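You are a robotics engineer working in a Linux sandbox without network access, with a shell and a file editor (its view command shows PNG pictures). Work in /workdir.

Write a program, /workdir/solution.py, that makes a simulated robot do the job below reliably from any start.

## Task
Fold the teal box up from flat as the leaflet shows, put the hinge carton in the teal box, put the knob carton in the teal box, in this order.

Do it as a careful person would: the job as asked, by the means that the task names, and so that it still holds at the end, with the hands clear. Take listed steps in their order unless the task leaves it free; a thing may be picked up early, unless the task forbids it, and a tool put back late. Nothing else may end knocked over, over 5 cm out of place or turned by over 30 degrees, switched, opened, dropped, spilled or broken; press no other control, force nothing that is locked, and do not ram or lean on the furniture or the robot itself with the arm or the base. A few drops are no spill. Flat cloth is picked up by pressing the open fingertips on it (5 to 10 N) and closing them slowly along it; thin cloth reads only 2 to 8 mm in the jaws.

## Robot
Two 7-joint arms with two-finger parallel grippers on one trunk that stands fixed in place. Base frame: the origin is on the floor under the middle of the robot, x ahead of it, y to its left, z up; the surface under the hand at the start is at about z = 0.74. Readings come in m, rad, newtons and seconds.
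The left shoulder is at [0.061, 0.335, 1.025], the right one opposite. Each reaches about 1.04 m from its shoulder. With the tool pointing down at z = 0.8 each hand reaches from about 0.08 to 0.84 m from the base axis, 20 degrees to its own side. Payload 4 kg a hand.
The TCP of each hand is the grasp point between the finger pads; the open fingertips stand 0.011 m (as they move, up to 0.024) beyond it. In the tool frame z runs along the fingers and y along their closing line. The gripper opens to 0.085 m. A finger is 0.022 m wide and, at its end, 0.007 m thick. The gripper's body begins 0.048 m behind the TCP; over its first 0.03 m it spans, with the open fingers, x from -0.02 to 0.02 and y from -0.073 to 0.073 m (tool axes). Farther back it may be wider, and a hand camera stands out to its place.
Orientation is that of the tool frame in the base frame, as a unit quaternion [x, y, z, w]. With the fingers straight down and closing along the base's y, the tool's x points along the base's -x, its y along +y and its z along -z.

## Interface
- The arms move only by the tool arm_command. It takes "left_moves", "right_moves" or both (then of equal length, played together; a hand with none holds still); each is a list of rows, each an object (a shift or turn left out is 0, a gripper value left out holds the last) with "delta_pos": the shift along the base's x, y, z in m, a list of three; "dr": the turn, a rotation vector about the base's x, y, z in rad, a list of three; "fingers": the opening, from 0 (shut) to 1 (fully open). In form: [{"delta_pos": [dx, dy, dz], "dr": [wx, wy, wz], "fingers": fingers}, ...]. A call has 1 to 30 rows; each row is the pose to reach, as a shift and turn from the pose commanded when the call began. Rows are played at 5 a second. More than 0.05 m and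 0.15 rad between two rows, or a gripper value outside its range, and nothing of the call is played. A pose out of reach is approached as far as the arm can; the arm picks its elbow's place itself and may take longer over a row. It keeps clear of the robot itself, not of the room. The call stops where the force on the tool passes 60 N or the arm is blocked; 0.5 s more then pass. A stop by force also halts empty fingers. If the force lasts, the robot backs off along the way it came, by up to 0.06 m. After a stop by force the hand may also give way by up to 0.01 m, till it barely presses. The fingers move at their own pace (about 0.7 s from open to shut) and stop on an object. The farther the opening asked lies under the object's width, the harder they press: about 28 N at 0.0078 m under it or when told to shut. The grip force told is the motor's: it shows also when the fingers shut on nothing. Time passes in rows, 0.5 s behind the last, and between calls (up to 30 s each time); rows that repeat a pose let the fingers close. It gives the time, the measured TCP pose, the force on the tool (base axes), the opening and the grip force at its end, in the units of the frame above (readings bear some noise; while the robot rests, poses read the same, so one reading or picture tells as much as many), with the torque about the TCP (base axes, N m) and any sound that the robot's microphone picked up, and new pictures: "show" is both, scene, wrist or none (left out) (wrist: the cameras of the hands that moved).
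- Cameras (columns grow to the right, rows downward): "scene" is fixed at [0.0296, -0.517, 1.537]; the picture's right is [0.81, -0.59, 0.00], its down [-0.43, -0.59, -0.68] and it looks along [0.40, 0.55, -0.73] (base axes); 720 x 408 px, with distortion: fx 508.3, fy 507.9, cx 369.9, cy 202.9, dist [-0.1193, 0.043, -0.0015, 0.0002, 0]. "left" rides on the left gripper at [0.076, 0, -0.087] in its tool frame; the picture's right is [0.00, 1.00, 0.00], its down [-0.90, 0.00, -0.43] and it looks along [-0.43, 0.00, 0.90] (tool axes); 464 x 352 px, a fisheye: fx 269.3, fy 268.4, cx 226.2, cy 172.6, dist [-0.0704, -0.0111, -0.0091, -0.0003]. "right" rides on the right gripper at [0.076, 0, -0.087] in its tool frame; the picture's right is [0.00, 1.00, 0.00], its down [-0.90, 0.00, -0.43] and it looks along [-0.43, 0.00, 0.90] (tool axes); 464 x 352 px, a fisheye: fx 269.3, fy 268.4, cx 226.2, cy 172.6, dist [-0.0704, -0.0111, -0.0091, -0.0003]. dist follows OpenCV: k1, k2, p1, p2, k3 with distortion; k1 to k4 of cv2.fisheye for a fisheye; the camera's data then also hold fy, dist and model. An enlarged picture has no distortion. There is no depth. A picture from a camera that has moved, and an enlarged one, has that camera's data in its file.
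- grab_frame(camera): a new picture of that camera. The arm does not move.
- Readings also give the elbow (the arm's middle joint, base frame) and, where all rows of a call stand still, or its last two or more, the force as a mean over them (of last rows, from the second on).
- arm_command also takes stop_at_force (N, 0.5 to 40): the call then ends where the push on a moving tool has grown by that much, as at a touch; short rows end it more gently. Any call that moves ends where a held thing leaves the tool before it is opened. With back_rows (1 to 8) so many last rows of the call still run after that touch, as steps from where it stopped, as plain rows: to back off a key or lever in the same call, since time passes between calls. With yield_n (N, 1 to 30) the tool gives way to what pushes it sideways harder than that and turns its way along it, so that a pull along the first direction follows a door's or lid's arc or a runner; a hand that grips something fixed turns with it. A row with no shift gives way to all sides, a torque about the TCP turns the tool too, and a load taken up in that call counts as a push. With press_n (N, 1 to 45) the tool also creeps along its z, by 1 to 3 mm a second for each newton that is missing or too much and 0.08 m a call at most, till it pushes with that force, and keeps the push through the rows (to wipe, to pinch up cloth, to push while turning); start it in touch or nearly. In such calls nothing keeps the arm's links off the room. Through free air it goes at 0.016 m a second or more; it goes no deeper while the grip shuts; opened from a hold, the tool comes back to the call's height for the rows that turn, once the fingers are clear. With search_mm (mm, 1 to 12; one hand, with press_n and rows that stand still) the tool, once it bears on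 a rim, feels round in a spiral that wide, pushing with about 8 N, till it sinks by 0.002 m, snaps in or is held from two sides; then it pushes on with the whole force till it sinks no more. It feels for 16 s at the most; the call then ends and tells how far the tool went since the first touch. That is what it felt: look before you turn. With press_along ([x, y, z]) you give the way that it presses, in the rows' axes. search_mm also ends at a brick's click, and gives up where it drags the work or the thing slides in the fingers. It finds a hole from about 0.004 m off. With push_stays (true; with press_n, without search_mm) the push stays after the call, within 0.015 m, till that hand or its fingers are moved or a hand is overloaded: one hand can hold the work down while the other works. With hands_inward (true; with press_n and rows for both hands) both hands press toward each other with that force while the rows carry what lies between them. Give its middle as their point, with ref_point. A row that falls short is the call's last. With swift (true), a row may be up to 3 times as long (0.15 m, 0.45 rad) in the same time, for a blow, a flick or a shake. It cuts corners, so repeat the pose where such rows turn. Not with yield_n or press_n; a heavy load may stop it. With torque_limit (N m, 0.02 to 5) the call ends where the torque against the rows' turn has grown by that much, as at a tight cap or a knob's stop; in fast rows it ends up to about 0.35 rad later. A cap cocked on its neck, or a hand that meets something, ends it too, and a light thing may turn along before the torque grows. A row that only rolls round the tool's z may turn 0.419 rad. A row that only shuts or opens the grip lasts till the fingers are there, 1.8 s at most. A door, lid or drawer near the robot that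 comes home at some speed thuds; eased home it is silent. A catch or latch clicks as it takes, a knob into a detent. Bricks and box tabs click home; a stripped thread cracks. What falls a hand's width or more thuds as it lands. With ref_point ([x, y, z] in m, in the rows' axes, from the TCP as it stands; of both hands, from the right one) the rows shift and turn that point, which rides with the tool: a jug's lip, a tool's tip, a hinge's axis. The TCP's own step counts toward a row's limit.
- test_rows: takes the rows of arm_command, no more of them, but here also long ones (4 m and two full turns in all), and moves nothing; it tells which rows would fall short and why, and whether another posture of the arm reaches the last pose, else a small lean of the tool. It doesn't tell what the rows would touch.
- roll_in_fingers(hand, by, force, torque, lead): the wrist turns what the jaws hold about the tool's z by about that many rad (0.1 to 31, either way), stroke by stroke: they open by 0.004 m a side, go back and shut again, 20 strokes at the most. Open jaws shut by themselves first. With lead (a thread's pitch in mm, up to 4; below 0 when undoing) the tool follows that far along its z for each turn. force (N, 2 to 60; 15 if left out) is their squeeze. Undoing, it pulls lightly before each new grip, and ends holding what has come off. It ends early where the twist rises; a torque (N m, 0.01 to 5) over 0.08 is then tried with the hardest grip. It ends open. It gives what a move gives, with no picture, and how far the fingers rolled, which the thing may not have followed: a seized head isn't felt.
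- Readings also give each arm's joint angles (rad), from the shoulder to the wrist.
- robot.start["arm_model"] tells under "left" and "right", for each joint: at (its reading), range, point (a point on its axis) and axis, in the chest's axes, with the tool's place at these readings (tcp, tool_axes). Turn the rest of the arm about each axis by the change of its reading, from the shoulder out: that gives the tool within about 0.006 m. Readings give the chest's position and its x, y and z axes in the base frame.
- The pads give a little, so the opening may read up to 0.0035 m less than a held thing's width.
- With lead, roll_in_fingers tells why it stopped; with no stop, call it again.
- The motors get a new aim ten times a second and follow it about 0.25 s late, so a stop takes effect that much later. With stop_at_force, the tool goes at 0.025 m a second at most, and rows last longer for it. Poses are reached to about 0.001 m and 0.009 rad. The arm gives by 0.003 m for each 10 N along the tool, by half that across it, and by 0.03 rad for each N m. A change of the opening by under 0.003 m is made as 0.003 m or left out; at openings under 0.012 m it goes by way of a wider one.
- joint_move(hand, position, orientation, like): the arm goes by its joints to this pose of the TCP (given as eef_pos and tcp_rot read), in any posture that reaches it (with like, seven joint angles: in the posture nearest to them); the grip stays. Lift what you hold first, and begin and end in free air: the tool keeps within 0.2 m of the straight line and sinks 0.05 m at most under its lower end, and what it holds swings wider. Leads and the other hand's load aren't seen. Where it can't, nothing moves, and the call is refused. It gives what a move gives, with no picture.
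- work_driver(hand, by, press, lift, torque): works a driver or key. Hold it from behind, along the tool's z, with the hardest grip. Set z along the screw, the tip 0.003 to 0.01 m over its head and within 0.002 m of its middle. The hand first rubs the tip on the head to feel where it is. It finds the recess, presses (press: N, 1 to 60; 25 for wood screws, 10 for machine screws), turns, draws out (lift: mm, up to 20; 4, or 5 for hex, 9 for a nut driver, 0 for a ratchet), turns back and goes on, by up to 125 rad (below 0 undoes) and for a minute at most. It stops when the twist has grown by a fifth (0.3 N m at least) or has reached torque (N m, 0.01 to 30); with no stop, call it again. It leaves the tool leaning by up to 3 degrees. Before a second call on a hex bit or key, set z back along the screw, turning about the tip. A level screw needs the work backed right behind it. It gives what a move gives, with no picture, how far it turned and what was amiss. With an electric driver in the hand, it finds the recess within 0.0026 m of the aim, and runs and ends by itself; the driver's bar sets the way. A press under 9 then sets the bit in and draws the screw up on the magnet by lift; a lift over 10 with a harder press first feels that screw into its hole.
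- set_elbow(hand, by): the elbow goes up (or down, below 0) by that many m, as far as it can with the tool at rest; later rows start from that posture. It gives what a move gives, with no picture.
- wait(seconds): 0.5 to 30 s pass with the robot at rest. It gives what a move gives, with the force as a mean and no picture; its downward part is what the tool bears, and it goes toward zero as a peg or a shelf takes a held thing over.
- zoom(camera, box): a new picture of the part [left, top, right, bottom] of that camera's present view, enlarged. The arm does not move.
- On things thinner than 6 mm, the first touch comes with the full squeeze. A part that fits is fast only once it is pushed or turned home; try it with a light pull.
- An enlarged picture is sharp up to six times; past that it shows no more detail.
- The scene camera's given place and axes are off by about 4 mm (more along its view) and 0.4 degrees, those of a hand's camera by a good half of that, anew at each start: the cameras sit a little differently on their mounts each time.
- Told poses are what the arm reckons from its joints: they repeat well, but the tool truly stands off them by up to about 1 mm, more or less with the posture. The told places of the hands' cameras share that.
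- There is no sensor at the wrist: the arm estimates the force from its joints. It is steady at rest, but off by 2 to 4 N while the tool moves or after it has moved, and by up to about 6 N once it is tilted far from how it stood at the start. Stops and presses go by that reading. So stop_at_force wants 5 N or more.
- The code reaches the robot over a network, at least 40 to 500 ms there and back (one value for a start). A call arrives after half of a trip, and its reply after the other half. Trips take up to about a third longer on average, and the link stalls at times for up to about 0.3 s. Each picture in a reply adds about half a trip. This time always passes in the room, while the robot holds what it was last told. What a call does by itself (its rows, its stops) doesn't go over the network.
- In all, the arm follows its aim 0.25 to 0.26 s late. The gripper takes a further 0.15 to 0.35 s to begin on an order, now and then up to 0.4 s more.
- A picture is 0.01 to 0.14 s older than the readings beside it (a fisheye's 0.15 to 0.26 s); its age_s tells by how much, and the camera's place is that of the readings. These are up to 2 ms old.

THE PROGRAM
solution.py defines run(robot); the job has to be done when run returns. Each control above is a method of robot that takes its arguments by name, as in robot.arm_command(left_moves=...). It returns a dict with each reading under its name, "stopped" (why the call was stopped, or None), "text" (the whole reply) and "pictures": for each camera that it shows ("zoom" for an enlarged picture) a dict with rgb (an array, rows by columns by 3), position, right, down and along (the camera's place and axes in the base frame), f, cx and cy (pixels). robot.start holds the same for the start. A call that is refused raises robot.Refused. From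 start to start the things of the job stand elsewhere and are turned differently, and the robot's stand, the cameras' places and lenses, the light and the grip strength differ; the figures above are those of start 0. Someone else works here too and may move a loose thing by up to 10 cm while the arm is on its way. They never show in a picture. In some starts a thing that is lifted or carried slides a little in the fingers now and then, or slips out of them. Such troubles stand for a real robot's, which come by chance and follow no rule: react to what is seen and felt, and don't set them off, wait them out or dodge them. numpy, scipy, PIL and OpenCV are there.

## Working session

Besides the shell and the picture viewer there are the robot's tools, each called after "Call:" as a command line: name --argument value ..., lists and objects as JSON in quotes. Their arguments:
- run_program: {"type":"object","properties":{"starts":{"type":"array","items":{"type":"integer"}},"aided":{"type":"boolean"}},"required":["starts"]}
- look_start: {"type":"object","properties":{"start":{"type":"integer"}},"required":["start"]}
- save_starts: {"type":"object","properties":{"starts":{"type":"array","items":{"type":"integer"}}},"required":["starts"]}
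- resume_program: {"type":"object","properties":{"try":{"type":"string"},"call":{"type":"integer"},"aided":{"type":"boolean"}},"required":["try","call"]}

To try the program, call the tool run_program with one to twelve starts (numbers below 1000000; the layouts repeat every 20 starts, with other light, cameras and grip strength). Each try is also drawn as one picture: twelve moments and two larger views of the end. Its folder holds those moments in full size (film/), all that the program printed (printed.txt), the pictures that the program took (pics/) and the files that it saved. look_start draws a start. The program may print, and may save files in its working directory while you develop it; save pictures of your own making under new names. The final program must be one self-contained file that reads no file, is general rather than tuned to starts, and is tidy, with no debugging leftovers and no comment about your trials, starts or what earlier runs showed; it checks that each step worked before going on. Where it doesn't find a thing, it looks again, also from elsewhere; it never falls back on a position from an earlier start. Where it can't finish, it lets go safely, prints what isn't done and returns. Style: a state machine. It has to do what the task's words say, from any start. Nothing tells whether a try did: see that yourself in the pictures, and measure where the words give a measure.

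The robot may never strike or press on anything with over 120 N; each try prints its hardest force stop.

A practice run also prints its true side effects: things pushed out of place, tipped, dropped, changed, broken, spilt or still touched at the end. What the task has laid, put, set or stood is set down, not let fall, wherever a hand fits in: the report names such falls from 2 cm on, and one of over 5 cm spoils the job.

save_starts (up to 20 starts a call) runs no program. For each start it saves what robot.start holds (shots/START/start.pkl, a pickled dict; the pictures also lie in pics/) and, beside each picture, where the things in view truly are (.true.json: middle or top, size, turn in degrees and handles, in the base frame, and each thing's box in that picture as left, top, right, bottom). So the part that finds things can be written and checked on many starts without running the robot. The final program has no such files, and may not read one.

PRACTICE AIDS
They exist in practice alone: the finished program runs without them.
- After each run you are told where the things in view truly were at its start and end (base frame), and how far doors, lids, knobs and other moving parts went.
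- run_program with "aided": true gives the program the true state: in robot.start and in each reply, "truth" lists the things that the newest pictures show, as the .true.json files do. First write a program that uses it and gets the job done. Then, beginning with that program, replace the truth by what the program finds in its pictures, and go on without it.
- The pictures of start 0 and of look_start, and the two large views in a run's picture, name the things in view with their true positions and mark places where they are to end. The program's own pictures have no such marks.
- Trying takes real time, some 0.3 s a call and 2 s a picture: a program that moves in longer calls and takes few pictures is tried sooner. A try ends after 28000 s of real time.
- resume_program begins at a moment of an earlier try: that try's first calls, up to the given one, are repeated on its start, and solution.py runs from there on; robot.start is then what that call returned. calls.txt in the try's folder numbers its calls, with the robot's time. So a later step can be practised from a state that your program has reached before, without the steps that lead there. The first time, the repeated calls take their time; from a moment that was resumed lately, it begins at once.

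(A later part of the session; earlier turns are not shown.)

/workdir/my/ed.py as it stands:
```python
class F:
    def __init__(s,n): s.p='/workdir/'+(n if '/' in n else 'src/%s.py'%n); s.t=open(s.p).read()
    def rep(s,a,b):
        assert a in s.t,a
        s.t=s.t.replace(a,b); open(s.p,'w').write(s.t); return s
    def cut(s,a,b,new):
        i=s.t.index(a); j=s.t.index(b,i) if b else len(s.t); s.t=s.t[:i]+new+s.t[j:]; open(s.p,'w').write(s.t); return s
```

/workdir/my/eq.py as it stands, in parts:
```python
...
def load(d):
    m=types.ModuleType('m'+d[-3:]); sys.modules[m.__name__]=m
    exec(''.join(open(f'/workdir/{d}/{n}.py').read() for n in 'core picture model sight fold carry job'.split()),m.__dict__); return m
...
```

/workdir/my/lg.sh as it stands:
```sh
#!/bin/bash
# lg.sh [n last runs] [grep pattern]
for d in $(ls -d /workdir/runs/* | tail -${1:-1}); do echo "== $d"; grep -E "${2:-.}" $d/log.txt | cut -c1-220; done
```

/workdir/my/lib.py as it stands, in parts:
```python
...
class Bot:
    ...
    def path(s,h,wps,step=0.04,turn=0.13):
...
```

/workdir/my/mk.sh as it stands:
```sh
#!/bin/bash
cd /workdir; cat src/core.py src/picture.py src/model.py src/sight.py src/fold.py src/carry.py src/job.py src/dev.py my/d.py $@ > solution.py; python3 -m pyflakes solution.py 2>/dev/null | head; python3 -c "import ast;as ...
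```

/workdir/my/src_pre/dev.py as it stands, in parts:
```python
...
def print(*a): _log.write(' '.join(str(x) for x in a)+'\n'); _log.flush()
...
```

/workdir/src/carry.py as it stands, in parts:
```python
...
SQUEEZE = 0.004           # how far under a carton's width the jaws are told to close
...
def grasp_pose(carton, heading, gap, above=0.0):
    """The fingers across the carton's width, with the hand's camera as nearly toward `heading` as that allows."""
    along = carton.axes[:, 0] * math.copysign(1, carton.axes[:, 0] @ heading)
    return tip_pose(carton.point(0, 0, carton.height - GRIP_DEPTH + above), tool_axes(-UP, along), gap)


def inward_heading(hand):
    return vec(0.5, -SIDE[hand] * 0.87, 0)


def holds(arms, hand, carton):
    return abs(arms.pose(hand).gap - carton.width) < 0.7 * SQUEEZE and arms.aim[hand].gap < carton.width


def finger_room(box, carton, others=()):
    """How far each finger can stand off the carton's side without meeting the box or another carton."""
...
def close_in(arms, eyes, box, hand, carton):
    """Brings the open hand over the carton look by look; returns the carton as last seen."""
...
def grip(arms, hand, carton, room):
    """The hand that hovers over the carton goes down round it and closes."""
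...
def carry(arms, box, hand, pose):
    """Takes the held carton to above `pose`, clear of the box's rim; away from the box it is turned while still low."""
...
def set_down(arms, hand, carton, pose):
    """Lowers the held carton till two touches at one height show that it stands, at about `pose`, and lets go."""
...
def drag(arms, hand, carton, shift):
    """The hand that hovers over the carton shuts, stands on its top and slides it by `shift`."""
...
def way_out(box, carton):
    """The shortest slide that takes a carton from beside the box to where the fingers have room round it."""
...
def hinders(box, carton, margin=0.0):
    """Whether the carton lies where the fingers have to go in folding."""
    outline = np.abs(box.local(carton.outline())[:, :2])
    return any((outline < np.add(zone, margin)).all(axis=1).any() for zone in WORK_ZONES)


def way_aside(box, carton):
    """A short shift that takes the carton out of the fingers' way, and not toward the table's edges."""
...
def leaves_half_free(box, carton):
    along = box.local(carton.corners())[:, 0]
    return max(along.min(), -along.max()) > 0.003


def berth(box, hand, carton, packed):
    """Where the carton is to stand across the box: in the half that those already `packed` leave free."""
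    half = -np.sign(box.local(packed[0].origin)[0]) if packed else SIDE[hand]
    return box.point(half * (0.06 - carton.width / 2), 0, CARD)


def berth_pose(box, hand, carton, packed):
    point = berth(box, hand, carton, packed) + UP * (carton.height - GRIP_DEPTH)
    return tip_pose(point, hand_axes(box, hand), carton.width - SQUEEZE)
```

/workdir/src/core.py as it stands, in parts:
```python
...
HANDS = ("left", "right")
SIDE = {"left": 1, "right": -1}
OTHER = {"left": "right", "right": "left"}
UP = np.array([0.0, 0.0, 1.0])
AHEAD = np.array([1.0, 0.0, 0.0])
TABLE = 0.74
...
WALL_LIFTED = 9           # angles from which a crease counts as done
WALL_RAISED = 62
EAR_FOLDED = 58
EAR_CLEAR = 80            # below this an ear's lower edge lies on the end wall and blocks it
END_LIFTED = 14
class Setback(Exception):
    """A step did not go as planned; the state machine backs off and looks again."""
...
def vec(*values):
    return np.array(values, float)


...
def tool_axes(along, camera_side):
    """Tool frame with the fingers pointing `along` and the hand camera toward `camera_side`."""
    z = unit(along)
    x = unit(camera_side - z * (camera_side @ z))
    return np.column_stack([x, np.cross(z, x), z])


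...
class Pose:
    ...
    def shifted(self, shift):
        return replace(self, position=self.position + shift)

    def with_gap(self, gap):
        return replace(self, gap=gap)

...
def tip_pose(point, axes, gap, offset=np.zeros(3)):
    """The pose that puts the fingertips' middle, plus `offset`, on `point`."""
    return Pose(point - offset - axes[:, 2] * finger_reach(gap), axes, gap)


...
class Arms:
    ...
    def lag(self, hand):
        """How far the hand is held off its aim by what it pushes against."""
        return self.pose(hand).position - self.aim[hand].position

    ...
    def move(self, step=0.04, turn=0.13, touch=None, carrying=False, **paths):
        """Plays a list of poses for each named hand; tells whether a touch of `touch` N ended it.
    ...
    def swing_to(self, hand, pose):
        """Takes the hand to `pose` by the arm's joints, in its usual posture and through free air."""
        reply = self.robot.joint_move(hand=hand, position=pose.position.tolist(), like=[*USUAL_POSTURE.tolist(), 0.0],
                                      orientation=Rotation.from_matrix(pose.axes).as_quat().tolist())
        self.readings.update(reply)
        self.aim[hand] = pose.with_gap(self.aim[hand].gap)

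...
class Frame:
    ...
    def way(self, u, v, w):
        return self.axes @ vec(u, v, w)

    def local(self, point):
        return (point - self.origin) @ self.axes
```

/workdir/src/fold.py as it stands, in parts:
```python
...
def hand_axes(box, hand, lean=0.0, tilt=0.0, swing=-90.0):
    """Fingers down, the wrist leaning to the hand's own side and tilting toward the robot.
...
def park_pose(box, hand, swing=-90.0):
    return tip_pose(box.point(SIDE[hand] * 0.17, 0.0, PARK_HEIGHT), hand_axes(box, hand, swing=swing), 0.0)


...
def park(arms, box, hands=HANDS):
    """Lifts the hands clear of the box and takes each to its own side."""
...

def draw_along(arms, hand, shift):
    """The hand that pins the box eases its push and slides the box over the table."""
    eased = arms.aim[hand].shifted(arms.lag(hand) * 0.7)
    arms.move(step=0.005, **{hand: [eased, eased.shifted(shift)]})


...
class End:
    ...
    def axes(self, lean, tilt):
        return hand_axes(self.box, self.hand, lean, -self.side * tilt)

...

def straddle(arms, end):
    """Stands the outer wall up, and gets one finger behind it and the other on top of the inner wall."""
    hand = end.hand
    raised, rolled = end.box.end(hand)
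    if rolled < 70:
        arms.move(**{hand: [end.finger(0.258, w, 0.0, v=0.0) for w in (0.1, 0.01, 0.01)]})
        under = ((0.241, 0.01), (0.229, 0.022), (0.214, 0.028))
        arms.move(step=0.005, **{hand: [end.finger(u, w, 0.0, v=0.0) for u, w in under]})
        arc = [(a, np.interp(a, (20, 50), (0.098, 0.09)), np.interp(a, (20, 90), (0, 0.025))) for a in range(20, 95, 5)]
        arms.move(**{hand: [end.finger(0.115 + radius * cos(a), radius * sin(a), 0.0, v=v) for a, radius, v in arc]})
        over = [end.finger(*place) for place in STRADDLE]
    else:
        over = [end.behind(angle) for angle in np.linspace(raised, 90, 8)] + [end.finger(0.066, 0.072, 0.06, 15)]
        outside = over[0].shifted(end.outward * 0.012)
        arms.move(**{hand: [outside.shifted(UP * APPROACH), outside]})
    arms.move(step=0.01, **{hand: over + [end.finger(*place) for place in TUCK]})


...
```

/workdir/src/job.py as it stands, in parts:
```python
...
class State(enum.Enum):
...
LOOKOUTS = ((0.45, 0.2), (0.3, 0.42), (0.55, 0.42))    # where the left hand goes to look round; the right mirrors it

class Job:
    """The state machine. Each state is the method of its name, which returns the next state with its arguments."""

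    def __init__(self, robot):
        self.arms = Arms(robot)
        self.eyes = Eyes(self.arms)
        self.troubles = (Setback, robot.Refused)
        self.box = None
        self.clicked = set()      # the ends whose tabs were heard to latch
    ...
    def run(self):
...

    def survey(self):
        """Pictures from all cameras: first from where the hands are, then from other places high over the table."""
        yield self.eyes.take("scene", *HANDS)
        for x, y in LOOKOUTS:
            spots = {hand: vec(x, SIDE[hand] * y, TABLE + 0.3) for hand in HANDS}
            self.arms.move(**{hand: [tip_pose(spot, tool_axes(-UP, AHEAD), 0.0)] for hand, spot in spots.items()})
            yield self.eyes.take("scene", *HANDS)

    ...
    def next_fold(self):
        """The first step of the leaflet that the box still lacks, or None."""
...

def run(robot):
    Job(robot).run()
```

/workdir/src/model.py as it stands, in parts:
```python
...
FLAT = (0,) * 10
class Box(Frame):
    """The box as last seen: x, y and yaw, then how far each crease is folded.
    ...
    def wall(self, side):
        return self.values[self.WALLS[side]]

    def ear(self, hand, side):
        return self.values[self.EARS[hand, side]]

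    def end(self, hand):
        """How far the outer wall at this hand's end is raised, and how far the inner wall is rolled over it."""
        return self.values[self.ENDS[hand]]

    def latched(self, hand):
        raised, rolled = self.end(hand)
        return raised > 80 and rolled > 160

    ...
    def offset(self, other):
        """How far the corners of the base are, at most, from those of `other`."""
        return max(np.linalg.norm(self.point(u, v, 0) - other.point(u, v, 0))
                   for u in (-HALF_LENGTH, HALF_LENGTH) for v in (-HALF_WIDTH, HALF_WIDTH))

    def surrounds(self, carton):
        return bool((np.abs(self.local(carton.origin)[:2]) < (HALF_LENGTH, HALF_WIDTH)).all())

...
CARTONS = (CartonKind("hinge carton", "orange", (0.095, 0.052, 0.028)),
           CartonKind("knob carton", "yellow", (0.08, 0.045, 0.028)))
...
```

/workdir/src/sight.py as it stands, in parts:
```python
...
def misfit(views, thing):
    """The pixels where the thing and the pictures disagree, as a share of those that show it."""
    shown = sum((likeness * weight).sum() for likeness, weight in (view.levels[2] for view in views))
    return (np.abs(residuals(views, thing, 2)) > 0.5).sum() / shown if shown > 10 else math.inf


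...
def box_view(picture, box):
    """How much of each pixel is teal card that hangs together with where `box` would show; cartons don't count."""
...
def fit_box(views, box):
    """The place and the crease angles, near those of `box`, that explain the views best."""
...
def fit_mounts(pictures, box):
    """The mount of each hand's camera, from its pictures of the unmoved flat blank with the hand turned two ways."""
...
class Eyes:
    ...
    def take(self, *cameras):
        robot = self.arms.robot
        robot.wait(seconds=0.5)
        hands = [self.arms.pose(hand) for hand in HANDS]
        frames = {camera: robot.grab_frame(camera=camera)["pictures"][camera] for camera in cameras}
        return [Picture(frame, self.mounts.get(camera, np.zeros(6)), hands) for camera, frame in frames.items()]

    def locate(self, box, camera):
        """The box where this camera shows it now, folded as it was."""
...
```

```bash
cd /workdir && python3 - <<'E'
import sys; sys.path.insert(0,'my')
from ed import F
f=F('fold')
f.rep('''def draw_along(''','''def let_up(arms, box, hand):
    """The hand that pins the box comes off it, away from the other hand, and parks."""
    eased = arms.aim[hand].shifted(arms.lag(hand))
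    arms.move(**{hand: [eased, eased, eased.shifted(box.way(SIDE[hand] * 0.012, 0, 0.012))]})
    park(arms, box, (hand,))


def draw_along(''')
f.rep('''    straddle(arms, end)
    park(arms, box, (helper,))
''','''    straddle(arms, end)
    let_up(arms, box, helper)
''')
j=F('job')
j.cut('    def survey(','def run(robot)','''    # States that look

    def find_box(self):
        for hand in HANDS:
            if self.arms.aim[hand].axes[:, 0] @ AHEAD < 0:
                self.arms.swing_to(hand, replace(self.arms.aim[hand], axes=tool_axes(-UP, AHEAD)))
        for pictures in self.survey():
            box = search_box(pictures, self.box.values[3:] if self.box else FLAT)
            if box:
                self.box = box
                park(self.arms, box)
                return (State.INSPECT,)
        raise Setback("it shows in no picture")

    def calibrate(self):
        first = self.eyes.take(*HANDS)
        swung = {hand: hand_axes(self.box, hand, swing=30) for hand in HANDS}
        self.arms.move(**{hand: [replace(self.arms.aim[hand], axes=axes)] for hand, axes in swung.items()})
        pictures = dict(zip(HANDS, zip(first, self.eyes.take(*HANDS))))
        park(self.arms, self.box)
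        mounts = fit_mounts(pictures, self.box)
        if max(np.abs(mount[:3]).max() for mount in mounts.values()) > 0.012:
            raise Setback("the two looks at the blank disagree")
        self.eyes.mounts = mounts
        return (State.INSPECT,)

    def inspect(self):
        """Checks what has been achieved so far, and chooses the next step."""
        pictures = self.eyes.take(*HANDS)
        views = [box_view(picture, self.box) for picture in pictures]
        box = fit_box(views, self.box)
        if misfit(views, box) > (0.04 if self.eyes.mounts else 0.08):
            return (State.FIND_BOX,)
        self.clicked = {hand for hand in self.clicked if box.end(hand)[0] > 70}
        self.box = box = reduce(Box.with_latched, self.clicked, box)
        if max(np.linalg.norm(park_pose(box, hand).position - self.arms.aim[hand].position) for hand in HANDS) > 0.03:
            park(self.arms, box)
            return (State.INSPECT,)
        if not self.eyes.mounts:
            return (State.CALIBRATE,)
        cartons = [carton for carton in (find_carton(pictures, kind) for kind in CARTONS) if carton]
        self.inside = {carton.kind: carton for carton in cartons if box.surrounds(carton)}
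        fold = next_fold(box)
        if fold:
            return next(((State.MAKE_ROOM, carton.kind) for carton in cartons if hinders(box, carton)), fold)
        for kind in CARTONS:
            if kind not in self.inside or kind not in self.placed:
                return State.FETCH, kind
        print("The box is folded and both cartons are in it.")
        return (State.END,)

    # States that fold

    def lift_wall(self, side):
        lift_wall(self.arms, self.eyes, self.box, side)
        return (State.INSPECT,)

    def raise_wall(self, side):
        raise_wall(self.arms, self.eyes, self.box, side)
        return (State.INSPECT,)

    def fold_ear(self, hand, side):
        fold_ear(self.arms, self.eyes, self.box, hand, side)
        return (State.INSPECT,)

    def lift_end(self, hand):
        lift_end(self.arms, self.eyes, self.box, hand)
        return (State.INSPECT,)

    def roll_end(self, hand):
        if roll_end(self.arms, self.eyes, self.box, hand):
            self.clicked.add(hand)
        return (State.INSPECT,)

    # States that move a carton

    def make_room(self, kind):
        self.hover_over(kind)
        if not self.take_up():
            return State.NUDGE, kind
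        hand, carton = self.load
        aside = self.arms.aim[hand].shifted(way_aside(self.box, carton))
        carry(self.arms, self.box, hand, aside)
        self.put_down(aside)
        return (State.INSPECT,)

    def fetch(self, kind):
        """Grips the carton, unless it has slipped into the box and can stay as it lies."""
        self.placed.discard(kind)
        carton = self.hover_over(kind)
        lies_well = carton.level and (kind is CARTONS[-1] or leaves_half_free(self.box, carton))
        if self.box.surrounds(carton) and (lies_well or self.nudged_enough(kind)):
            self.placed.add(kind)
            park(self.arms, self.box)
            return (State.INSPECT,)
        return (State.PACK,) if self.take_up() else (State.NUDGE, kind)

    def nudge(self, kind):
        hand, carton = self.hover
        if self.box.surrounds(carton):
            shift = (berth(self.box, hand, carton, self.others(kind)) - carton.origin) * (1, 1, 0)
        else:
            shift = way_out(self.box, carton)
        drag(self.arms, hand, carton, shift)
        park(self.arms, self.box)
        return (State.INSPECT,)

    def pack(self):
        hand, carton = self.load
        for _ in range(3):
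            pose = berth_pose(self.box, hand, carton, self.others(carton.kind))
            carry(self.arms, self.box, hand, pose)
            found = self.eyes.locate(self.box, OTHER[hand])
            if found.offset(self.box) < 0.006:
                self.put_down(pose)
                self.placed.add(carton.kind)
                return (State.INSPECT,)
            self.box = found
        raise Setback("the box keeps moving")

    # States for when a step fails

    def recover(self):
        """Sets a held carton down where it was picked up, frees the fingers and parks the hands."""
        if self.load and holds(self.arms, *self.load):
            hand, carton = self.load
            pose = grasp_pose(carton, inward_heading(hand), carton.width - SQUEEZE)
            carry(self.arms, self.box, hand, pose)
            self.put_down(pose)
        self.load = None
        if self.box is None:
            return (State.FIND_BOX,)
        for hand in HANDS:
            if 0.002 < self.arms.pose(hand).gap < 0.03:
                self.arms.move(**{hand: [self.arms.pose(hand).with_gap(0.04)] * 4})
        park(self.arms, self.box)
        return (State.INSPECT,)

    def give_up(self, failed):
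        undone = ["fold the teal box"] if self.box is None or next_fold(self.box) else []
        undone += [f"put the {kind.name} in the box" for kind in CARTONS if kind not in self.inside]
        print(f"Gave up trying to {failed.value}. Not done: {', '.join(undone) or 'a last check'}.")
        self.recover()
        return (State.END,)

    # Parts that several states share

    def survey(self):
        """Pictures from all cameras: first from where the hands are, then from other places high over the table."""
        yield self.eyes.take("scene", *HANDS)
        for x, y in LOOKOUTS:
            spots = {hand: vec(x, SIDE[hand] * y, TABLE + 0.3) for hand in HANDS}
            self.arms.move(**{hand: [tip_pose(spot, tool_axes(-UP, AHEAD), 0.0)] for hand, spot in spots.items()})
            yield self.eyes.take("scene", *HANDS)

    def others(self, kind):
        return [carton for carton in self.inside.values() if carton.kind != kind]

    def nudged_enough(self, kind):
        return self.tries[State.NUDGE, kind] >= 3

    def hover_over(self, kind):
        """Finds the carton, brings the hand on its side over it, and returns it as seen from there."""
        carton = next(filter(None, (find_carton(pictures, kind) for pictures in self.survey())), None)
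        if carton is None:
            raise Setback(f"the {kind.name} shows in no picture")
        park(self.arms, self.box)
        hand = "left" if self.box.local(carton.origin)[0] > 0 else "right"
        self.hover = hand, close_in(self.arms, self.eyes, self.box, hand, carton)
        return self.hover[1]

    def take_up(self):
        """Grips the carton under the hand, unless it leans or leaves the fingers no room; tells whether it did."""
        hand, carton = self.hover
        room = finger_room(self.box, carton, self.others(carton.kind))
        if room < 0.002 or not (carton.level or self.nudged_enough(carton.kind)):
            return False
        grip(self.arms, hand, carton, room)
        self.load = self.hover
        return True

    def put_down(self, pose):
        hand, carton = self.load
        set_down(self.arms, hand, carton, pose)
        self.load = None
        park(self.arms, self.box)


''')
j.rep('''class Job:''','''def next_fold(box):
    """The first step of the leaflet that the box still lacks, or None."""
    for side in (-1, 1):
        if box.wall(side) < WALL_RAISED and max(box.ear(hand, side) for hand in HANDS) < EAR_FOLDED:
            return State.LIFT_WALL if box.wall(side) < WALL_LIFTED else State.RAISE_WALL, side
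    farther = "left" if box.axes[0, 0] > 0 else "right"
    for hand, side in ((OTHER[farther], -1), (farther, -1), (farther, 1), (OTHER[farther], 1)):
        if box.ear(hand, side) < EAR_CLEAR and box.end(hand)[0] < 30:
            return State.FOLD_EAR, hand, side
    for hand in HANDS:
        if not box.latched(hand):
            return State.LIFT_END if box.end(hand).sum() < END_LIFTED else State.ROLL_END, hand
    return None


class Job:''')
E
cat > my/inj.py <<'E'
# fault injection (dev)
def once(n=1):
    c=[0]
    def f(): c[0]+=1; return c[0]<=n
    return f
def off(dx,dy,dyaw):
    v=job.box.values.copy(); v[:3]+=(dx,dy,dyaw); job.box=Box(v); print('INJECT belief off',dx,dy,dyaw)
    job.arms.move(**{h:[park_pose(job.box,h)] for h in HANDS if not(job.load and job.load[0]==h)})
def before(name,act,gate):
    f=getattr(Job,name)
    def g(self,*a):
        if gate(): act()
        return f(self,*a)
    setattr(Job,name,g)
before('lift_wall',lambda:off(.05,.07,8),once())
before('raise_wall',lambda:off(-.012,.008,0),once())
before('pack',lambda:off(-.05,.07,10),once())
_sb=search_box; g1=once(3)
def search_box(p,f):
    b=_sb(p,f)
    if g1(): print('INJECT unseen; was',b and b.values[:3]*(1000,1000,1)); return None
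    return b
_ph2=press_home; seen=set()
def press_home(arms,end):
    if end.hand not in seen: seen.add(end.hand); print('INJECT no press'); return False
    return _ph2(arms,end)
_fc2=find_carton; g2=once(3)
def find_carton(p,k):
    c=_fc2(p,k)
    if len(p)==3 and k is CARTONS[1] and g2(): print('INJECT carton unseen'); return None
    return c
E
my/mk.sh my/inj.py
```

```text
(no output)
```

Call:
run_program --starts '[113,114,115]' --aided true

```text
start 113: the program ran to its end; ended at 1175 s after 613 calls; force stops 0; side effects: none; picture: runs/073_start113/film.png
truly, at the start (base frame, m): teal box middle [0.391, 0.001, 0.741], turned 77.0 degrees; hinge carton middle [0.531, 0.279, 0.754], turned 161.0 degrees; teal box inside top [0.387, 0.002, 0.743], turned 77.0 degrees; knob carton middle [0.512, -0.33, 0.754], turned -22.0 degrees; teal box left front ear middle [0.455, -0.152, 0.741], turned to 0.0 degrees (shut 90.0, open 0.0); leaflet middle [0.723, -0.162, 0.873], turned -87.0 degrees; teal box right outer wall middle [0.423, 0.138, 0.741], turned to 0.0 degrees (shut 90.0, open 0.0); teal box right wall top middle [0.43, 0.172, 0.741], turned to 0.0 degrees (shut 90.0, open 0.0); teal box right inner wall middle [0.438, 0.205, 0.741], turned to 0.0 degrees (shut 90.0, open 0.0); teal box right front ear middle [0.516, 0.111, 0.741], turned to 0.0 degrees (shut 90.0, open 0.0); teal box right back ear middle [0.327, 0.154, 0.741], turned to 0.0 degrees (shut 90.0, open 0.0); teal box left inner wall middle [0.345, -0.203, 0.741], turned to 0.0 degrees (shut 90.0, open 0.0); teal box left wall top middle [0.352, -0.169, 0.741], turned to 0.0 degrees (shut 90.0, open 0.0); teal box left outer wall middle [0.36, -0.135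, 0.741], turned to 0.0 degrees (shut 90.0, open 0.0); teal box front wall middle [0.487, -0.021, 0.741], turned to 0.0 degrees (shut 90.0, open 0.0); teal box back wall middle [0.296, 0.023, 0.741], turned to 0.0 degrees (shut 90.0, open 0.0)
truly, at the end (base frame, m): teal box middle [0.399, -0.034, 0.741], turned 74.0 degrees; hinge carton middle [0.405, 0.0, 0.757], turned -106.0 degrees; teal box inside top [0.395, -0.032, 0.743], turned 74.0 degrees; knob carton middle [0.385, -0.068, 0.757], turned -106.0 degrees; teal box left wall top middle [0.37, -0.135, 0.804], turned to 92.9 degrees (shut 90.0, open 0.0); teal box right wall top middle [0.428, 0.067, 0.804], turned to 91.3 degrees (shut 90.0, open 0.0); teal box left outer wall middle [0.369, -0.138, 0.773], turned to 89.6 degrees (shut 90.0, open 0.0); teal box right outer wall middle [0.429, 0.071, 0.773], turned to 89.6 degrees (shut 90.0, open 0.0); teal box left inner wall middle [0.371, -0.131, 0.773], turned to 86.5 degrees (shut 90.0, open 0.0); teal box right inner wall middle [0.427, 0.064, 0.773], turned to 88.0 degrees (shut 90.0, open 0.0); teal box right front ear middle [0.463, 0.057, 0.772], turned to 89.6 degrees (shut 90.0, open 0.0); teal box back wall middle [0.336, -0.015, 0.773], turned to 90.6 degrees (shut 90.0, open 0.0); teal box front wall middle [0.463, -0.052, 0.773], turned to 90.4 degrees (shut 90.0, open 0.0); leaflet middle [0.723, -0.162, 0.873], turned -87.0 degrees
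truly, parts that move: teal box left front ear turns from 90 (shut) to 0 (open) degrees: 0 at the start, -19.3 to 158.3 on the way, 89.9 at the end; teal box right outer wall turns from 90 (shut) to 0 (open) degrees: 0 at the start, 0 to 90.6 on the way, 89.6 at the end; teal box right wall top turns from 90 (shut) to 0 (open) degrees: 0 at the start, -0.4 to 95 on the way, 91.3 at the end; teal box right inner wall turns from 90 (shut) to 0 (open) degrees: 0 at the start, 0 to 132.7 on the way, 88 at the end; teal box right front ear turns from 90 (shut) to 0 (open) degrees: 0 at the start, -19.3 to 155.1 on the way, 89.6 at the end; teal box right back ear turns from 90 (shut) to 0 (open) degrees: 0 at the start, -21.6 to 154.8 on the way, 89.6 at the end; teal box left inner wall turns from 90 (shut) to 0 (open) degrees: 0 at the start, 0 to 128.7 on the way, 86.5 at the end; teal box left wall top turns from 90 (shut) to 0 (open) degrees: 0 at the start, -0.2 to 94 on the way, 92.9 at the end

start 114: the program ran to its end; ended at 1075 s after 554 calls; force stops 0; side effects: none; picture: runs/073_start114/film.png
truly, at the start (base frame, m): teal box middle [0.415, 0.087, 0.741], turned 106.0 degrees; hinge carton middle [0.52, 0.332, 0.754], turned 2.0 degrees; teal box inside top [0.411, 0.086, 0.743], turned 106.0 degrees; knob carton middle [0.555, -0.235, 0.754], turned -100.0 degrees; teal box left inner wall middle [0.472, -0.114, 0.741], turned to 0.0 degrees (shut 90.0, open 0.0); teal box left wall top middle [0.463, -0.081, 0.741], turned to 0.0 degrees (shut 90.0, open 0.0); teal box left outer wall middle [0.453, -0.048, 0.741], turned to 0.0 degrees (shut 90.0, open 0.0); teal box left front ear middle [0.545, -0.016, 0.741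], turned to 0.0 degrees (shut 90.0, open 0.0); teal box right front ear middle [0.471, 0.243, 0.741], turned to 0.0 degrees (shut 90.0, open 0.0); teal box left back ear middle [0.359, -0.069, 0.741], turned to 0.0 degrees (shut 90.0, open 0.0); teal box right outer wall middle [0.376, 0.222, 0.741], turned to 0.0 degrees (shut 90.0, open 0.0); leaflet middle [0.716, 0.034, 0.873], turned -95.0 degrees; teal box right wall top middle [0.367, 0.255, 0.741], turned to 0.0 degrees (shut 90.0, open 0.0); teal box right inner wall middle [0.357, 0.288, 0.741], turned to 0.0 degrees (shut 90.0, open 0.0); teal box front wall middle [0.509, 0.114, 0.741], turned to 0.0 degrees (shut 90.0, open 0.0); teal box right back ear middle [0.285, 0.19, 0.741], turned to 0.0 degrees (shut 90.0, open 0.0)
truly, at the end (base frame, m): teal box middle [0.437, 0.055, 0.741], turned 106.0 degrees; hinge carton middle [0.484, 0.352, 0.754], turned 1.0 degrees; teal box inside top [0.433, 0.054, 0.743], turned 106.0 degrees; knob carton middle [0.548, -0.264, 0.754], turned -100.0 degrees; teal box right wall top middle [0.408, 0.156, 0.804], turned to 91.6 degrees (shut 90.0, open 0.0); teal box right outer wall middle [0.407, 0.159, 0.773], turned to 89.5 degrees (shut 90.0, open 0.0); teal box right inner wall middle [0.409, 0.153, 0.773], turned to 87.8 degrees (shut 90.0, open 0.0); teal box right back ear middle [0.372, 0.146, 0.773], turned to 89.6 degrees (shut 90.0, open 0.0); teal box right front ear middle [0.444, 0.167, 0.773], turned to 89.6 degrees (shut 90.0, open 0.0); teal box left front ear middle [0.503, -0.037, 0.773], turned to 86.6 degrees (shut 90.0, open 0.0); teal box left back ear middle [0.43, -0.058, 0.773], turned to 85.6 degrees (shut 90.0, open 0.0); teal box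 left wall top middle [0.485, -0.113, 0.742], turned to 0.2 degrees (shut 90.0, open 0.0); teal box left outer wall middle [0.476, -0.08, 0.742], turned to 0.0 degrees (shut 90.0, open 0.0); teal box left inner wall middle [0.495, -0.146, 0.742], turned to 0.1 degrees (shut 90.0, open 0.0); teal box back wall middle [0.372, 0.036, 0.773], turned to 88.0 degrees (shut 90.0, open 0.0); teal box front wall middle [0.502, 0.074, 0.773], turned to 88.0 degrees (shut 90.0, open 0.0)
truly, parts that move: teal box left inner wall turns from 90 (shut) to 0 (open) degrees: 0 at the start, 0 to 0.1 on the way, 0.1 at the end; teal box left wall top turns from 90 (shut) to 0 (open) degrees: 0 at the start, 0 to 0.3 on the way, 0.2 at the end; teal box left outer wall turns from 90 (shut) to 0 (open) degrees: 0 at the start, 0 to 0.7 on the way, 0 at the end; teal box left front ear turns from 90 (shut) to 0 (open) degrees: 0 at the start, -19.2 to 156.3 on the way, 86.6 at the end; teal box right front ear turns from 90 (shut) to 0 (open) degrees: 0 at the start, -19.2 to 155.2 on the way, 89.6 at the end; teal box left back ear turns from 90 (shut) to 0 (open) degrees: 0 at the start, -18.9 to 154.6 on the way, 85.6 at the end; teal box right outer wall turns from 90 (shut) to 0 (open) degrees: 0 at the start, 0 to 90.7 on the way, 89.5 at the end; teal box right wall top turns from 90 (shut) to 0 (open) degrees: 0 at the start, 0 to 91.7 on the way, 91.6 at the end

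start 115: the program ran to its end; ended at 1264 s after 619 calls; force stops 0; side effects: none; picture: runs/073_start115/film.png
truly, at the start (base frame, m): teal box middle [0.444, 0.089, 0.741], turned -99.0 degrees; hinge carton middle [0.509, 0.471, 0.754], turned -24.0 degrees; teal box inside top [0.448, 0.089, 0.743], turned -99.0 degrees; knob carton middle [0.337, -0.321, 0.754], turned -7.0 degrees; teal box left inner wall middle [0.475, 0.296, 0.741], turned to 0.0 degrees (shut 90.0, open 0.0); teal box left wall top middle [0.47, 0.262, 0.741], turned to 0.0 degrees (shut 90.0, open 0.0); teal box left outer wall middle [0.465, 0.228, 0.741], turned to 0.0 degrees (shut 90.0, open 0.0); teal box left front ear middle [0.368, 0.237, 0.741], turned to 0.0 degrees (shut 90.0, open 0.0); teal box right inner wall middle [0.413, -0.117, 0.741], turned to 0.0 degrees (shut 90.0, open 0.0); teal box right wall top middle [0.418, -0.083, 0.741], turned to 0.0 degrees (shut 90.0, open 0.0); teal box left back ear middle [0.56, 0.208, 0.741], turned to 0.0 degrees (shut 90.0, open 0.0); teal box right outer wall middle [0.423, -0.049, 0.741], turned to 0.0 degrees (shut 90.0, open 0.0); teal box right back ear middle [0.519, -0.058, 0.741], turned to 0.0 degrees (shut 90.0, open 0.0); teal box right front ear middle [0.328, -0.029, 0.741], turned to 0.0 degrees (shut 90.0, open 0.0); teal box front wall middle [0.347, 0.104, 0.741], turned to 0.0 degrees (shut 90.0, open 0.0); leaflet middle [0.73, 0.145, 0.873], turned -95.0 degrees
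truly, at the end (base frame, m): teal box middle [0.435, 0.061, 0.741], turned -96.0 degrees; hinge carton middle [0.434, 0.096, 0.757], turned 85.0 degrees; teal box inside top [0.438, 0.061, 0.743], turned -96.0 degrees; knob carton middle [0.43, 0.022, 0.757], turned -96.0 degrees; teal box right wall top middle [0.424, -0.044, 0.804], turned to 92.9 degrees (shut 90.0, open 0.0); teal box left wall top middle [0.445, 0.166, 0.804], turned to 90.6 degrees (shut 90.0, open 0.0); teal box right outer wall middle [0.424, -0.047, 0.773], turned to 89.6 degrees (shut 90.0, open 0.0); teal box left outer wall middle [0.445, 0.169, 0.773], turned to 89.6 degrees (shut 90.0, open 0.0); teal box right inner wall middle [0.424, -0.04, 0.773], turned to 86.5 degrees (shut 90.0, open 0.0); teal box left inner wall middle [0.445, 0.162, 0.773], turned to 88.8 degrees (shut 90.0, open 0.0); teal box right back ear middle [0.46, -0.047, 0.772], turned to 89.6 degrees (shut 90.0, open 0.0); teal box left back ear middle [0.481, 0.162, 0.772], turned to 89.6 degrees (shut 90.0, open 0.0); teal box front wall middle [0.368, 0.068, 0.773], turned to 89.4 degrees (shut 90.0, open 0.0); teal box back wall middle [0.501, 0.054, 0.773], turned to 90.1 degrees (shut 90.0, open 0.0); leaflet middle [0.73, 0.145, 0.873], turned -95.0 degrees
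truly, parts that move: teal box left inner wall turns from 90 (shut) to 0 (open) degrees: 0 at the start, 0 to 138.9 on the way, 88.8 at the end; teal box left wall top turns from 90 (shut) to 0 (open) degrees: 0 at the start, -0.4 to 93.8 on the way, 90.6 at the end; teal box left outer wall turns from 90 (shut) to 0 (open) degrees: 0 at the start, 0 to 90.6 on the way, 89.6 at the end; teal box left front ear turns from 90 (shut) to 0 (open) degrees: 0 at the start, -19.9 to 155.4 on the way, 89.6 at the end; teal box right inner wall turns from 90 (shut) to 0 (open) degrees: 0 at the start, 0 to 131.3 on the way, 86.5 at the end; teal box right wall top turns from 90 (shut) to 0 (open) degrees: 0 at the start, 0 to 93.9 on the way, 92.9 at the end; teal box left back ear turns from 90 (shut) to 0 (open) degrees: 0 at the start, -15.7 to 156.9 on the way, 89.6 at the end; teal box right outer wall turns from 90 (shut) to 0 (open) degrees: 0 at the start, 0 to 90.5 on the way, 89.6 at the end
```

```bash
cd /workdir && my/sm.sh 3; my/lg.sh 3 INJECT
```

```text
073_start113 FB@0 C MR@42 
 Could not move a carton out of the way: a finger met something on its way down R@58 LW locate#75 off 79.9 
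 Could not lift a long wall: the box has moved R@75 
   see#82 m0.098 [49.9 70.6  8.1] -3 1 1 1 -4 1 2 -3 1 -1 FB@82 LW RW locate#124 off 14.6 
 Could not raise a long wall: the box has moved R@124 RW LW RW FE FE FE FE LE RE@294 
   see#324 m0.003 [-0.2  1.3 -0.3] 107/85 85 48/88 96/89 86 90 41 126/103 3 -4 RE@324 (p9.2 n5) FE LE RE@405 
   see#430 m0.014 [-10.9 -40.1   0.3] 89 91 80/90 40/90 111/90 84 45/90 114/179 104/40 180/100 RE@430 locate#436 off 19.4 
 Could not roll an end wall and latch it: the box has moved R@436 
   see#443 m0.025 [ -7.5 -19.8   0.7] 88 91 107/90 103/90 -3/84 118/89 64/90 129/179 59/36 151/103 RE@443 (p9.7 n20 NOCLICK) RE@491 (p9.2 n5) F@526 P locate#549 off 106.6 F@564 
   carton#568 k 3 [-1.  22.  17.5  4.3] P DONE 
073_start114 FB@0 C LW locate#52 off 94.1 
 Could not lift a long wall: the box has moved R@52 
   see#59 m0.098 [50.1 70.1  7.6] -2 0 0 2 1 1 0 0 0 1 FB@59 LW RW locate#104 off 12.7 
 Could not raise a long wall: the box has moved R@104 RW LW MR@156 RW FE FE FE FE LE RE@306 
   see#341 m0.000 [ 1.1  1.8 -0.3] 87 84 2/88 93 89 89 42 102 3 -5/0 
   see#344 m0.000 [ 1.5  1.2 -0.3] 87 84 2/88 85 91 90 40 101 4 -4 MR@344 
   carton#358 k 3 None 
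   see#390 m0.000 [ 1.6  0.7 -0.4] 87 84 2/88 91 91 91 39 102 3 -1 RE@390 (p9.3 n5) LE 
 Could not lift an end wall: the finger missed the card's edge R@446 LE 
 Could not lift an end wall: the finger missed the card's edge R@470 LE 
 Could not lift an end wall: the finger missed the card's edge R@494 LE 
 Could not lift an end wall: the finger missed the card's edge R@518 LE 
 Could not lift an end wall: the finger missed the card's edge R@543 GU@550 
 Gave up trying to lift an end wall. Not done: fold the teal box, put the hinge carton in the box, put the knob carton in the box. R@550 
073_start115 FB@0 C LW locate#52 off 84.2 
 Could not lift a long wall: the box has moved R@52 
   see#59 m0.101 [48.1 67.9  8.7] -2 0 2 1 2 2 -1 2 0 0 FB@59 LW RW locate#103 off 14.4 
 Could not raise a long wall: the box has moved R@103 RW LW RW FE FE FE FE LE RE@275 
   see#307 m0.000 [ 0.4 -0.5 -0.1] 86 84 65/87 67/89 88 92 42 104/110 4 -7/0 RE@307 (p9.2 n5) LE 
 Could not lift an end wall: the finger missed the card's edge R@363 LE LE RE@423 
   see#448 m0.010 [ -5.2 -18.9   0.3] 86 91 106/90 108/90 0/89 119/89 70/90 128/179 60/40 154/102 RE@448 (p9.6 n20 NOCLICK) RE@498 (p9.2 n4) F@532 P locate#555 off 105.7 F@570 P DONE 
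== /workdir/runs/073_start113
INJECT unseen; was [395.   0.  78.]
INJECT unseen; was [395.   0.  78.]
INJECT unseen; was [395.   0.  78.]
INJECT belief off 0.05 0.07 8
INJECT belief off -0.012 0.008 0
INJECT no press
INJECT no press
INJECT belief off -0.05 0.07 10
INJECT carton unseen
INJECT carton unseen
INJECT carton unseen
== /workdir/runs/073_start114
INJECT unseen; was [410.  90. 105.]
INJECT unseen; was [410.  90. 105.]
INJECT unseen; was [410.  90. 105.]
INJECT belief off 0.05 0.07 8
INJECT belief off -0.012 0.008 0
INJECT no press
INJECT carton unseen
INJECT carton unseen
INJECT carton unseen
== /workdir/runs/073_start115
INJECT unseen; was [445.  90.  81.]
INJECT unseen; was [445.  90.  81.]
INJECT unseen; was [445.  95.  81.]
INJECT belief off 0.05 0.07 8
INJECT belief off -0.012 0.008 0
INJECT no press
INJECT no press
INJECT belief off -0.05 0.07 10
INJECT carton unseen
INJECT carton unseen
INJECT carton unseen
```

```bash
cd /workdir
sed -n '/^#4[12][0-9] LIFT_END/,/^#470/p' runs/073_start114/log.txt | cut -c1-150 | head -50; echo; sed -n '/^#3[34][0-9] LIFT_END/,/ROLL_END/p' runs/073_start115/log.txt | cut -c1-150 | grep -E "F-?[0-9]+,-?[0-9]+,-?[0-9][0-9]|see|LIFT"
```

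```text
#429 LIFT_END right
#430 l:25,12,105.0 e0,0,0 F0,0,1 
#431 l:25,12,15.3 e0,0,0 F0,1,2 
#432 l:25,12,3.3 e0,0,15 F8,6,35 
#433 l:25,12,3.4 e-3,-2,18 F3,3,36 
#434 l:25,12,3.4 e-5,-3,19 F1,3,39 
#437 l:25,12,3.3 e-5,-3,19 F1,3,40 r:-216,-10,110.9 e2,0,6 F-1,-1,-1 o60.1 
#438 l:25,12,3.4 e-5,-3,19 F1,3,40 r:-224,-11,18.5 e2,-1,5 F-1,-2,1 o60.1 
#439 l:25,12,3.3 e-5,-3,19 F1,3,40 r:-224,-11,6.0 e2,-1,6 F0,-2,0 o60.1 
#440 l:25,12,3.3 e-5,-3,19 F1,3,39 r:-213,-11,19.1 e1,-1,6 F-1,-1,0 o60.1 
#441 l:25,12,3.3 e-5,-3,19 F1,3,39 r:-212,-11,9.2 e2,0,6 F-1,-1,0 o60.1 
#442 l:25,12,3.3 e-5,-3,19 F1,3,39 r:-215,-11,19.7 e2,-1,7 F1,-1,0 o60.1 
#443 l:25,12,3.3 e-5,-3,19 F1,3,39 r:-215,-11,9.1 e2,0,6 F0,-1,1 o60.1 
#444 l:25,12,3.3 e-5,-3,19 F1,3,39 r:-218,-11,19.1 e2,-1,6 F-1,-2,1 o60.1 
#445 l:25,12,3.4 e-5,-3,19 F1,3,39 r:-218,-11,8.8 e2,-1,6 F-1,-1,1 o60.1 
#446 l:25,12,3.4 e-5,-3,19 F1,3,39 r:-195,-11,17.3 e2,-1,6 F-1,-2,-1 o60.1 
Could not lift an end wall: the finger missed the card's edge
#446 RECOVER
#447 l:26,12,100.7 e0,0,1 F-1,1,0 r:-193,-12,106.0 e2,-1,6 F-1,-1,0 o60.1 
#448 l:170,0,220.8 e0,0,1 F-2,1,0 
#449 r:-168,0,226.1 e2,-1,6 F-1,-1,1 
#450 l:170,0,219.8 e0,0,0 F-1,1,2 r:-168,0,226.0 e2,-1,6 F-1,-2,1 
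  see#453 m0.000 [-0.2 -0.4 -0.1] 89 88 90 90 87 87 90 180 1 0
#453 LIFT_END right
#454 l:25,12,105.2 e0,0,0 F0,-1,2 
#455 l:25,12,14.8 e0,0,0 F-1,-1,4 
#456 l:25,11,3.4 e0,-1,15 F7,5,34 
#457 l:25,11,3.5 e-3,-3,19 F6,2,40 
#458 l:25,11,3.5 e-6,-4,19 F1,1,38 
#461 l:25,11,3.5 e-6,-4,19 F1,1,39 r:-216,-11,111.0 e2,-1,6 F-1,-1,0 o60.5 
#462 l:25,11,3.5 e-6,-4,19 F0,0,38 r:-224,-11,19.1 e2,-1,6 F-1,-1,1 o60.5 
#463 l:25,11,3.5 e-6,-4,19 F1,0,38 r:-224,-11,6.3 e2,-1,6 F-1,-2,1 o60.5 
#464 l:25,11,3.5 e-6,-4,19 F1,1,38 r:-213,-11,19.3 e1,-1,6 F-1,-1,0 o60.5 
#465 l:25,11,3.5 e-6,-4,19 F1,1,38 r:-212,-11,9.0 e2,-1,6 F-1,-1,0 o60.5 
#466 l:25,11,3.5 e-6,-4,19 F1,0,38 r:-215,-11,19.5 e2,-1,6 F-2,-1,0 o60.5 
#467 l:25,11,3.5 e-6,-4,19 F0,0,38 r:-215,-11,9.2 e2,0,6 F-1,-1,1 o60.5 
#468 l:25,11,3.5 e-6,-4,19 F1,0,38 r:-218,-11,19.7 e2,-1,7 F-1,-2,0 o60.5 
#469 l:25,11,3.5 e-6,-4,19 F0,0,38 r:-219,-11,9.3 e1,-1,6 F-1,-3,1 o60.5 
#470 l:25,11,3.5 e-6,-4,19 F1,1,38 r:-195,-11,17.9 e2,-1,6 F-2,-1,0 o60.8 

#346 LIFT_END right
#349 l:25,12,3.0 e0,0,15 F1,6,36 
#350 l:25,12,3.1 e-1,-3,17 F0,3,39 
#351 l:25,12,3.1 e-1,-5,18 F0,0,39 
#354 l:25,12,3.1 e-1,-5,18 F0,0,40 r:-216,-12,112.3 e2,-1,7 F-1,0,0 o60.3 
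#355 l:25,12,3.1 e-1,-5,18 F0,0,39 r:-224,-12,19.9 e2,-2,7 F-1,0,0 o60.3 
#356 l:25,12,3.1 e-1,-5,18 F0,0,39 r:-225,-12,6.5 e1,-1,6 F-1,0,0 o60.3 
#357 l:25,12,3.1 e-1,-5,18 F0,0,38 r:-212,-12,20.0 e2,-1,7 F-2,1,1 o60.3 
#358 l:25,12,3.1 e-1,-5,18 F0,0,39 r:-212,-11,10.4 e2,-1,7 F-2,0,2 o60.3 
#359 l:25,12,3.1 e-1,-5,18 F0,0,39 r:-215,-12,20.1 e2,-1,7 F-1,1,0 o60.3 
#360 l:25,12,3.1 e-1,-5,18 F0,0,39 r:-215,-12,9.8 e1,-1,7 F-1,1,1 o60.3 
#361 l:25,12,3.1 e-1,-5,18 F0,0,39 r:-218,-12,20.0 e2,-1,7 F-1,2,0 o60.3 
#362 l:25,12,3.1 e-1,-6,18 F0,0,39 r:-218,-12,9.8 e2,-1,7 F-2,0,2 o60.3 
#363 l:25,12,3.1 e-1,-6,18 F0,0,39 r:-195,-12,18.8 e2,-1,7 F-3,0,-1 o60.3 
  see#370 m0.000 [-1.  -2.   0.7] 88 89 90 90 90 94 90 180 2 -3
#370 LIFT_END right
#373 l:26,11,3.1 e1,-1,15 F3,5,37 
#374 l:26,11,3.2 e-1,-4,16 F1,1,36 
#375 l:26,11,3.2 e-1,-6,18 F0,-1,39 
#378 l:26,11,3.2 e-1,-6,18 F0,-2,40 r:-216,-12,112.3 e2,-1,7 F-1,-1,-1 o60.3 
#379 l:26,11,3.2 e-1,-6,18 F-1,-2,39 r:-225,-12,19.8 e1,-2,7 F-2,2,2 o60.3 
#380 l:26,11,3.2 e-1,-6,18 F-1,-1,39 r:-224,-12,6.4 e2,-1,6 F-1,0,2 o60.3 
#381 l:26,11,3.2 e-1,-6,18 F0,-1,39 r:-212,-12,19.7 e2,-1,7 F-3,0,0 o60.3 
#382 l:26,11,3.2 e-1,-6,18 F-1,-1,39 r:-212,-12,9.6 e2,-1,6 F-1,-1,1 o60.3 
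#383 l:26,11,3.2 e-1,-6,18 F0,-1,39 r:-215,-12,19.6 e2,-2,6 F-1,0,0 o60.3 
#384 l:26,11,3.2 e-1,-6,18 F-1,-1,39 r:-215,-12,9.3 e2,-2,6 F-2,1,0 o60.3 
#385 l:26,11,3.2 e-1,-6,18 F-1,-1,39 r:-218,-12,19.7 e1,-1,7 F1,1,0 o60.3 
#386 l:26,11,3.2 e-1,-6,18 F-1,-1,39 r:-219,-12,10.0 e1,-2,7 F0,0,0 o60.3 
#387 l:26,11,3.2 e-1,-6,18 F0,-1,39 r:-196,-12,18.7 e1,-2,6 F-2,0,-2 o60.3 
#388 l:26,11,3.2 e4,-6,20 F7,1,43 r:-190,-12,19.3 e2,-1,7 F-3,-1,-1 o60.3 
#389 l:26,11,3.0 e8,-6,21 F16,1,48 r:-185,-12,18.8 e2,-1,6 F-4,0,-1 o60.3 
#390 l:23,11,2.9 e10,-7,22 F19,2,50 r:-180,-11,19.2 e2,-1,7 F-4,-1,1 o60.3 
#391 l:19,10,2.8 e11,-7,24 F21,2,53 r:-176,-11,18.9 e1,-1,6 F-4,-1,2 o60.3 
#392 l:18,10,2.8 e11,-7,24 F20,2,53 r:-139,-12,76.0 e2,-1,7 F-2,0,-1 o60.3 
#393 l:18,10,2.8 e11,-7,24 F20,1,53 r:-186,-12,70.5 e2,-1,7 F-1,1,1 o60.3 
  see#401 m0.000 [-0.3 -1.8  0.6] 89 89 90 90 90 95 90 180 2 -5
#401 LIFT_END right
#404 l:25,12,2.9 e1,0,15 F1,6,35 
#405 l:25,12,3.1 e0,-4,17 F1,1,37 
#406 l:25,12,3.1 e-1,-5,18 F-1,-2,38 
#409 l:25,12,3.1 e-1,-5,18 F-1,-1,38 r:-217,-11,104.9 e1,-1,0 F-1,0,-1 o60.7 
#410 l:25,12,3.1 e-1,-5,18 F-1,-1,38 r:-226,-11,12.5 e0,0,-1 F-2,0,0 o60.7 
#411 l:25,12,3.1 e-1,-5,18 F-1,-2,37 r:-227,-11,4.7 e-1,-1,4 F-5,0,11 o62.5 
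#412 l:25,12,3.1 e-1,-5,18 F-1,-1,38 r:-213,-11,12.8 e1,0,0 F-3,2,-2 o60.7 
#413 l:25,12,3.1 e-1,-5,18 F-1,-2,38 r:-214,-11,5.1 e0,0,2 F-3,1,6 o61.4 
#414 l:25,12,3.1 e-1,-5,18 F-1,-2,37 r:-204,-11,6.0 e-7,-1,-2 F-15,-2,0 o63.3 
#415 l:25,12,3.1 e-1,-5,18 F-1,-1,38 r:-161,-10,63.5 e0,0,0 F-5,-1,0 o61.1 
#416 l:25,12,3.1 e-1,-5,18 F-1,-1,38 r:-188,-10,63.4 e0,0,0 F0,1,-2 o60.7 
  see#423 m0.000 [-1.  -2.2  0.7] 88 89 90 90 90 95 90 180 -2 32/27
```

```bash
cd /workdir && for s in 114 115; do echo == $s; grep -nE "r:[-0-9.,]+ e[0-9-]+,[0-9-]+,[5-8] F-?[0-2],-?[0-2],-?[0-2]( |$)" runs/073_start$s/log.txt | head -2; done; awk '/ROLL_END/{n++} n>=1' runs/073_start115/log.txt | sed -n 10,42p | cut -c1-190
```

```text
== 114
332:#409 r:-102,-2,106.7 e2,-1,7 F0,-2,0 o69.8 
333:#410 r:-168,-1,225.8 e2,-1,6 F-1,-2,0 
== 115
268:#327 r:-168,-1,226.7 e1,-2,7 F-1,1,-1 
269:#328 r:-168,-1,226.3 e2,-1,6 F0,0,-1 
#286 l:114,25,91.0 e0,0,1 F2,-4,2 r:-25,-12,3.8 e5,-3,20 F-4,2,30 
#287 l:87,24,52.3 e0,0,1 F-2,-3,3 o45.5 r:-25,-12,3.8 e5,-3,20 F-4,2,30 c22
#288 r:-38,-11,15.8 e0,1,0 F0,1,-1 c16
#289 r:-38,-11,99.6 e0,0,0 F-2,0,0 c24
#290 r:-169,0,219.9 e0,0,0 F-1,0,-1 
#291 r:-170,0,219.6 e0,0,0 F0,0,0 
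#292 r:-106,0,80.2 e0,1,0 F-1,0,1 o69.9 
#293 r:-106,0,53.5 e1,0,2 F-1,0,6 o73.6 
#294 l:97,25,37.9 e-6,0,6 F0,-1,0 o23.7 c34 stopped in row 18 (left hand): the held thing left the tool; the commanded pose is now the measured one
#295 l:100,24,36.7 e-3,-1,4 F-3,-1,8 o17.8 
#296 l:104,25,32.4 e0,0,2 F1,-1,6 o9.2 
#297 r:-106,0,102.4 e1,0,3 F-2,0,-1 o68.8 
#298 r:-169,0,222.6 e0,1,3 F-1,1,-1 
#299 r:-169,0,222.1 e0,0,2 F-2,-1,0 
INJECT no press
#300 l:113,24,49.0 e0,0,0 F-2,-2,2 o85.1 
#301 l:113,25,100.2 e0,0,0 F0,-2,0 o85.1 r:-169,0,223.8 e0,0,2 F-3,-1,0 
#302 l:170,0,220.1 e0,0,0 F-3,-1,1 
#303 r:-169,0,221.7 e1,0,2 F-2,0,0 
#304 l:170,0,219.9 e0,0,0 F-3,-1,0 r:-169,0,221.9 e1,0,2 F-2,0,0 
  see#307 m0.000 [ 0.4 -0.5 -0.1] 86 84 65/87 67/89 88 92 42 104/110 4 -7/0
#307 ROLL_END left
#308 r:-24,-12,107.0 e1,0,2 F-2,0,0 
#309 r:-25,-11,16.6 e0,0,2 F-2,0,1 
#310 r:-24,-12,4.0 e0,0,12 F-6,5,20 
#311 r:-24,-12,3.8 e3,-2,17 F-5,3,26 
#312 r:-24,-12,3.8 e4,-3,19 F-4,2,29 
#315 l:127,25,46.9 e0,1,0 F-1,-2,0 o85.1 r:-24,-12,3.8 e4,-4,19 F-4,2,28 
#316 l:87,25,51.4 e0,0,0 F-1,0,1 o45.1 r:-24,-12,3.8 e4,-4,19 F-4,2,28 c16
#317 r:-36,-12,17.8 e0,0,2 F1,0,-2 c17
#318 r:-36,-12,102.3 e0,0,2 F-1,0,-2 c23
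#319 r:-170,0,221.6 e0,0,2 F0,-1,-1 
#320 r:-169,0,221.9 e0,0,2 F-2,0,-2 
```

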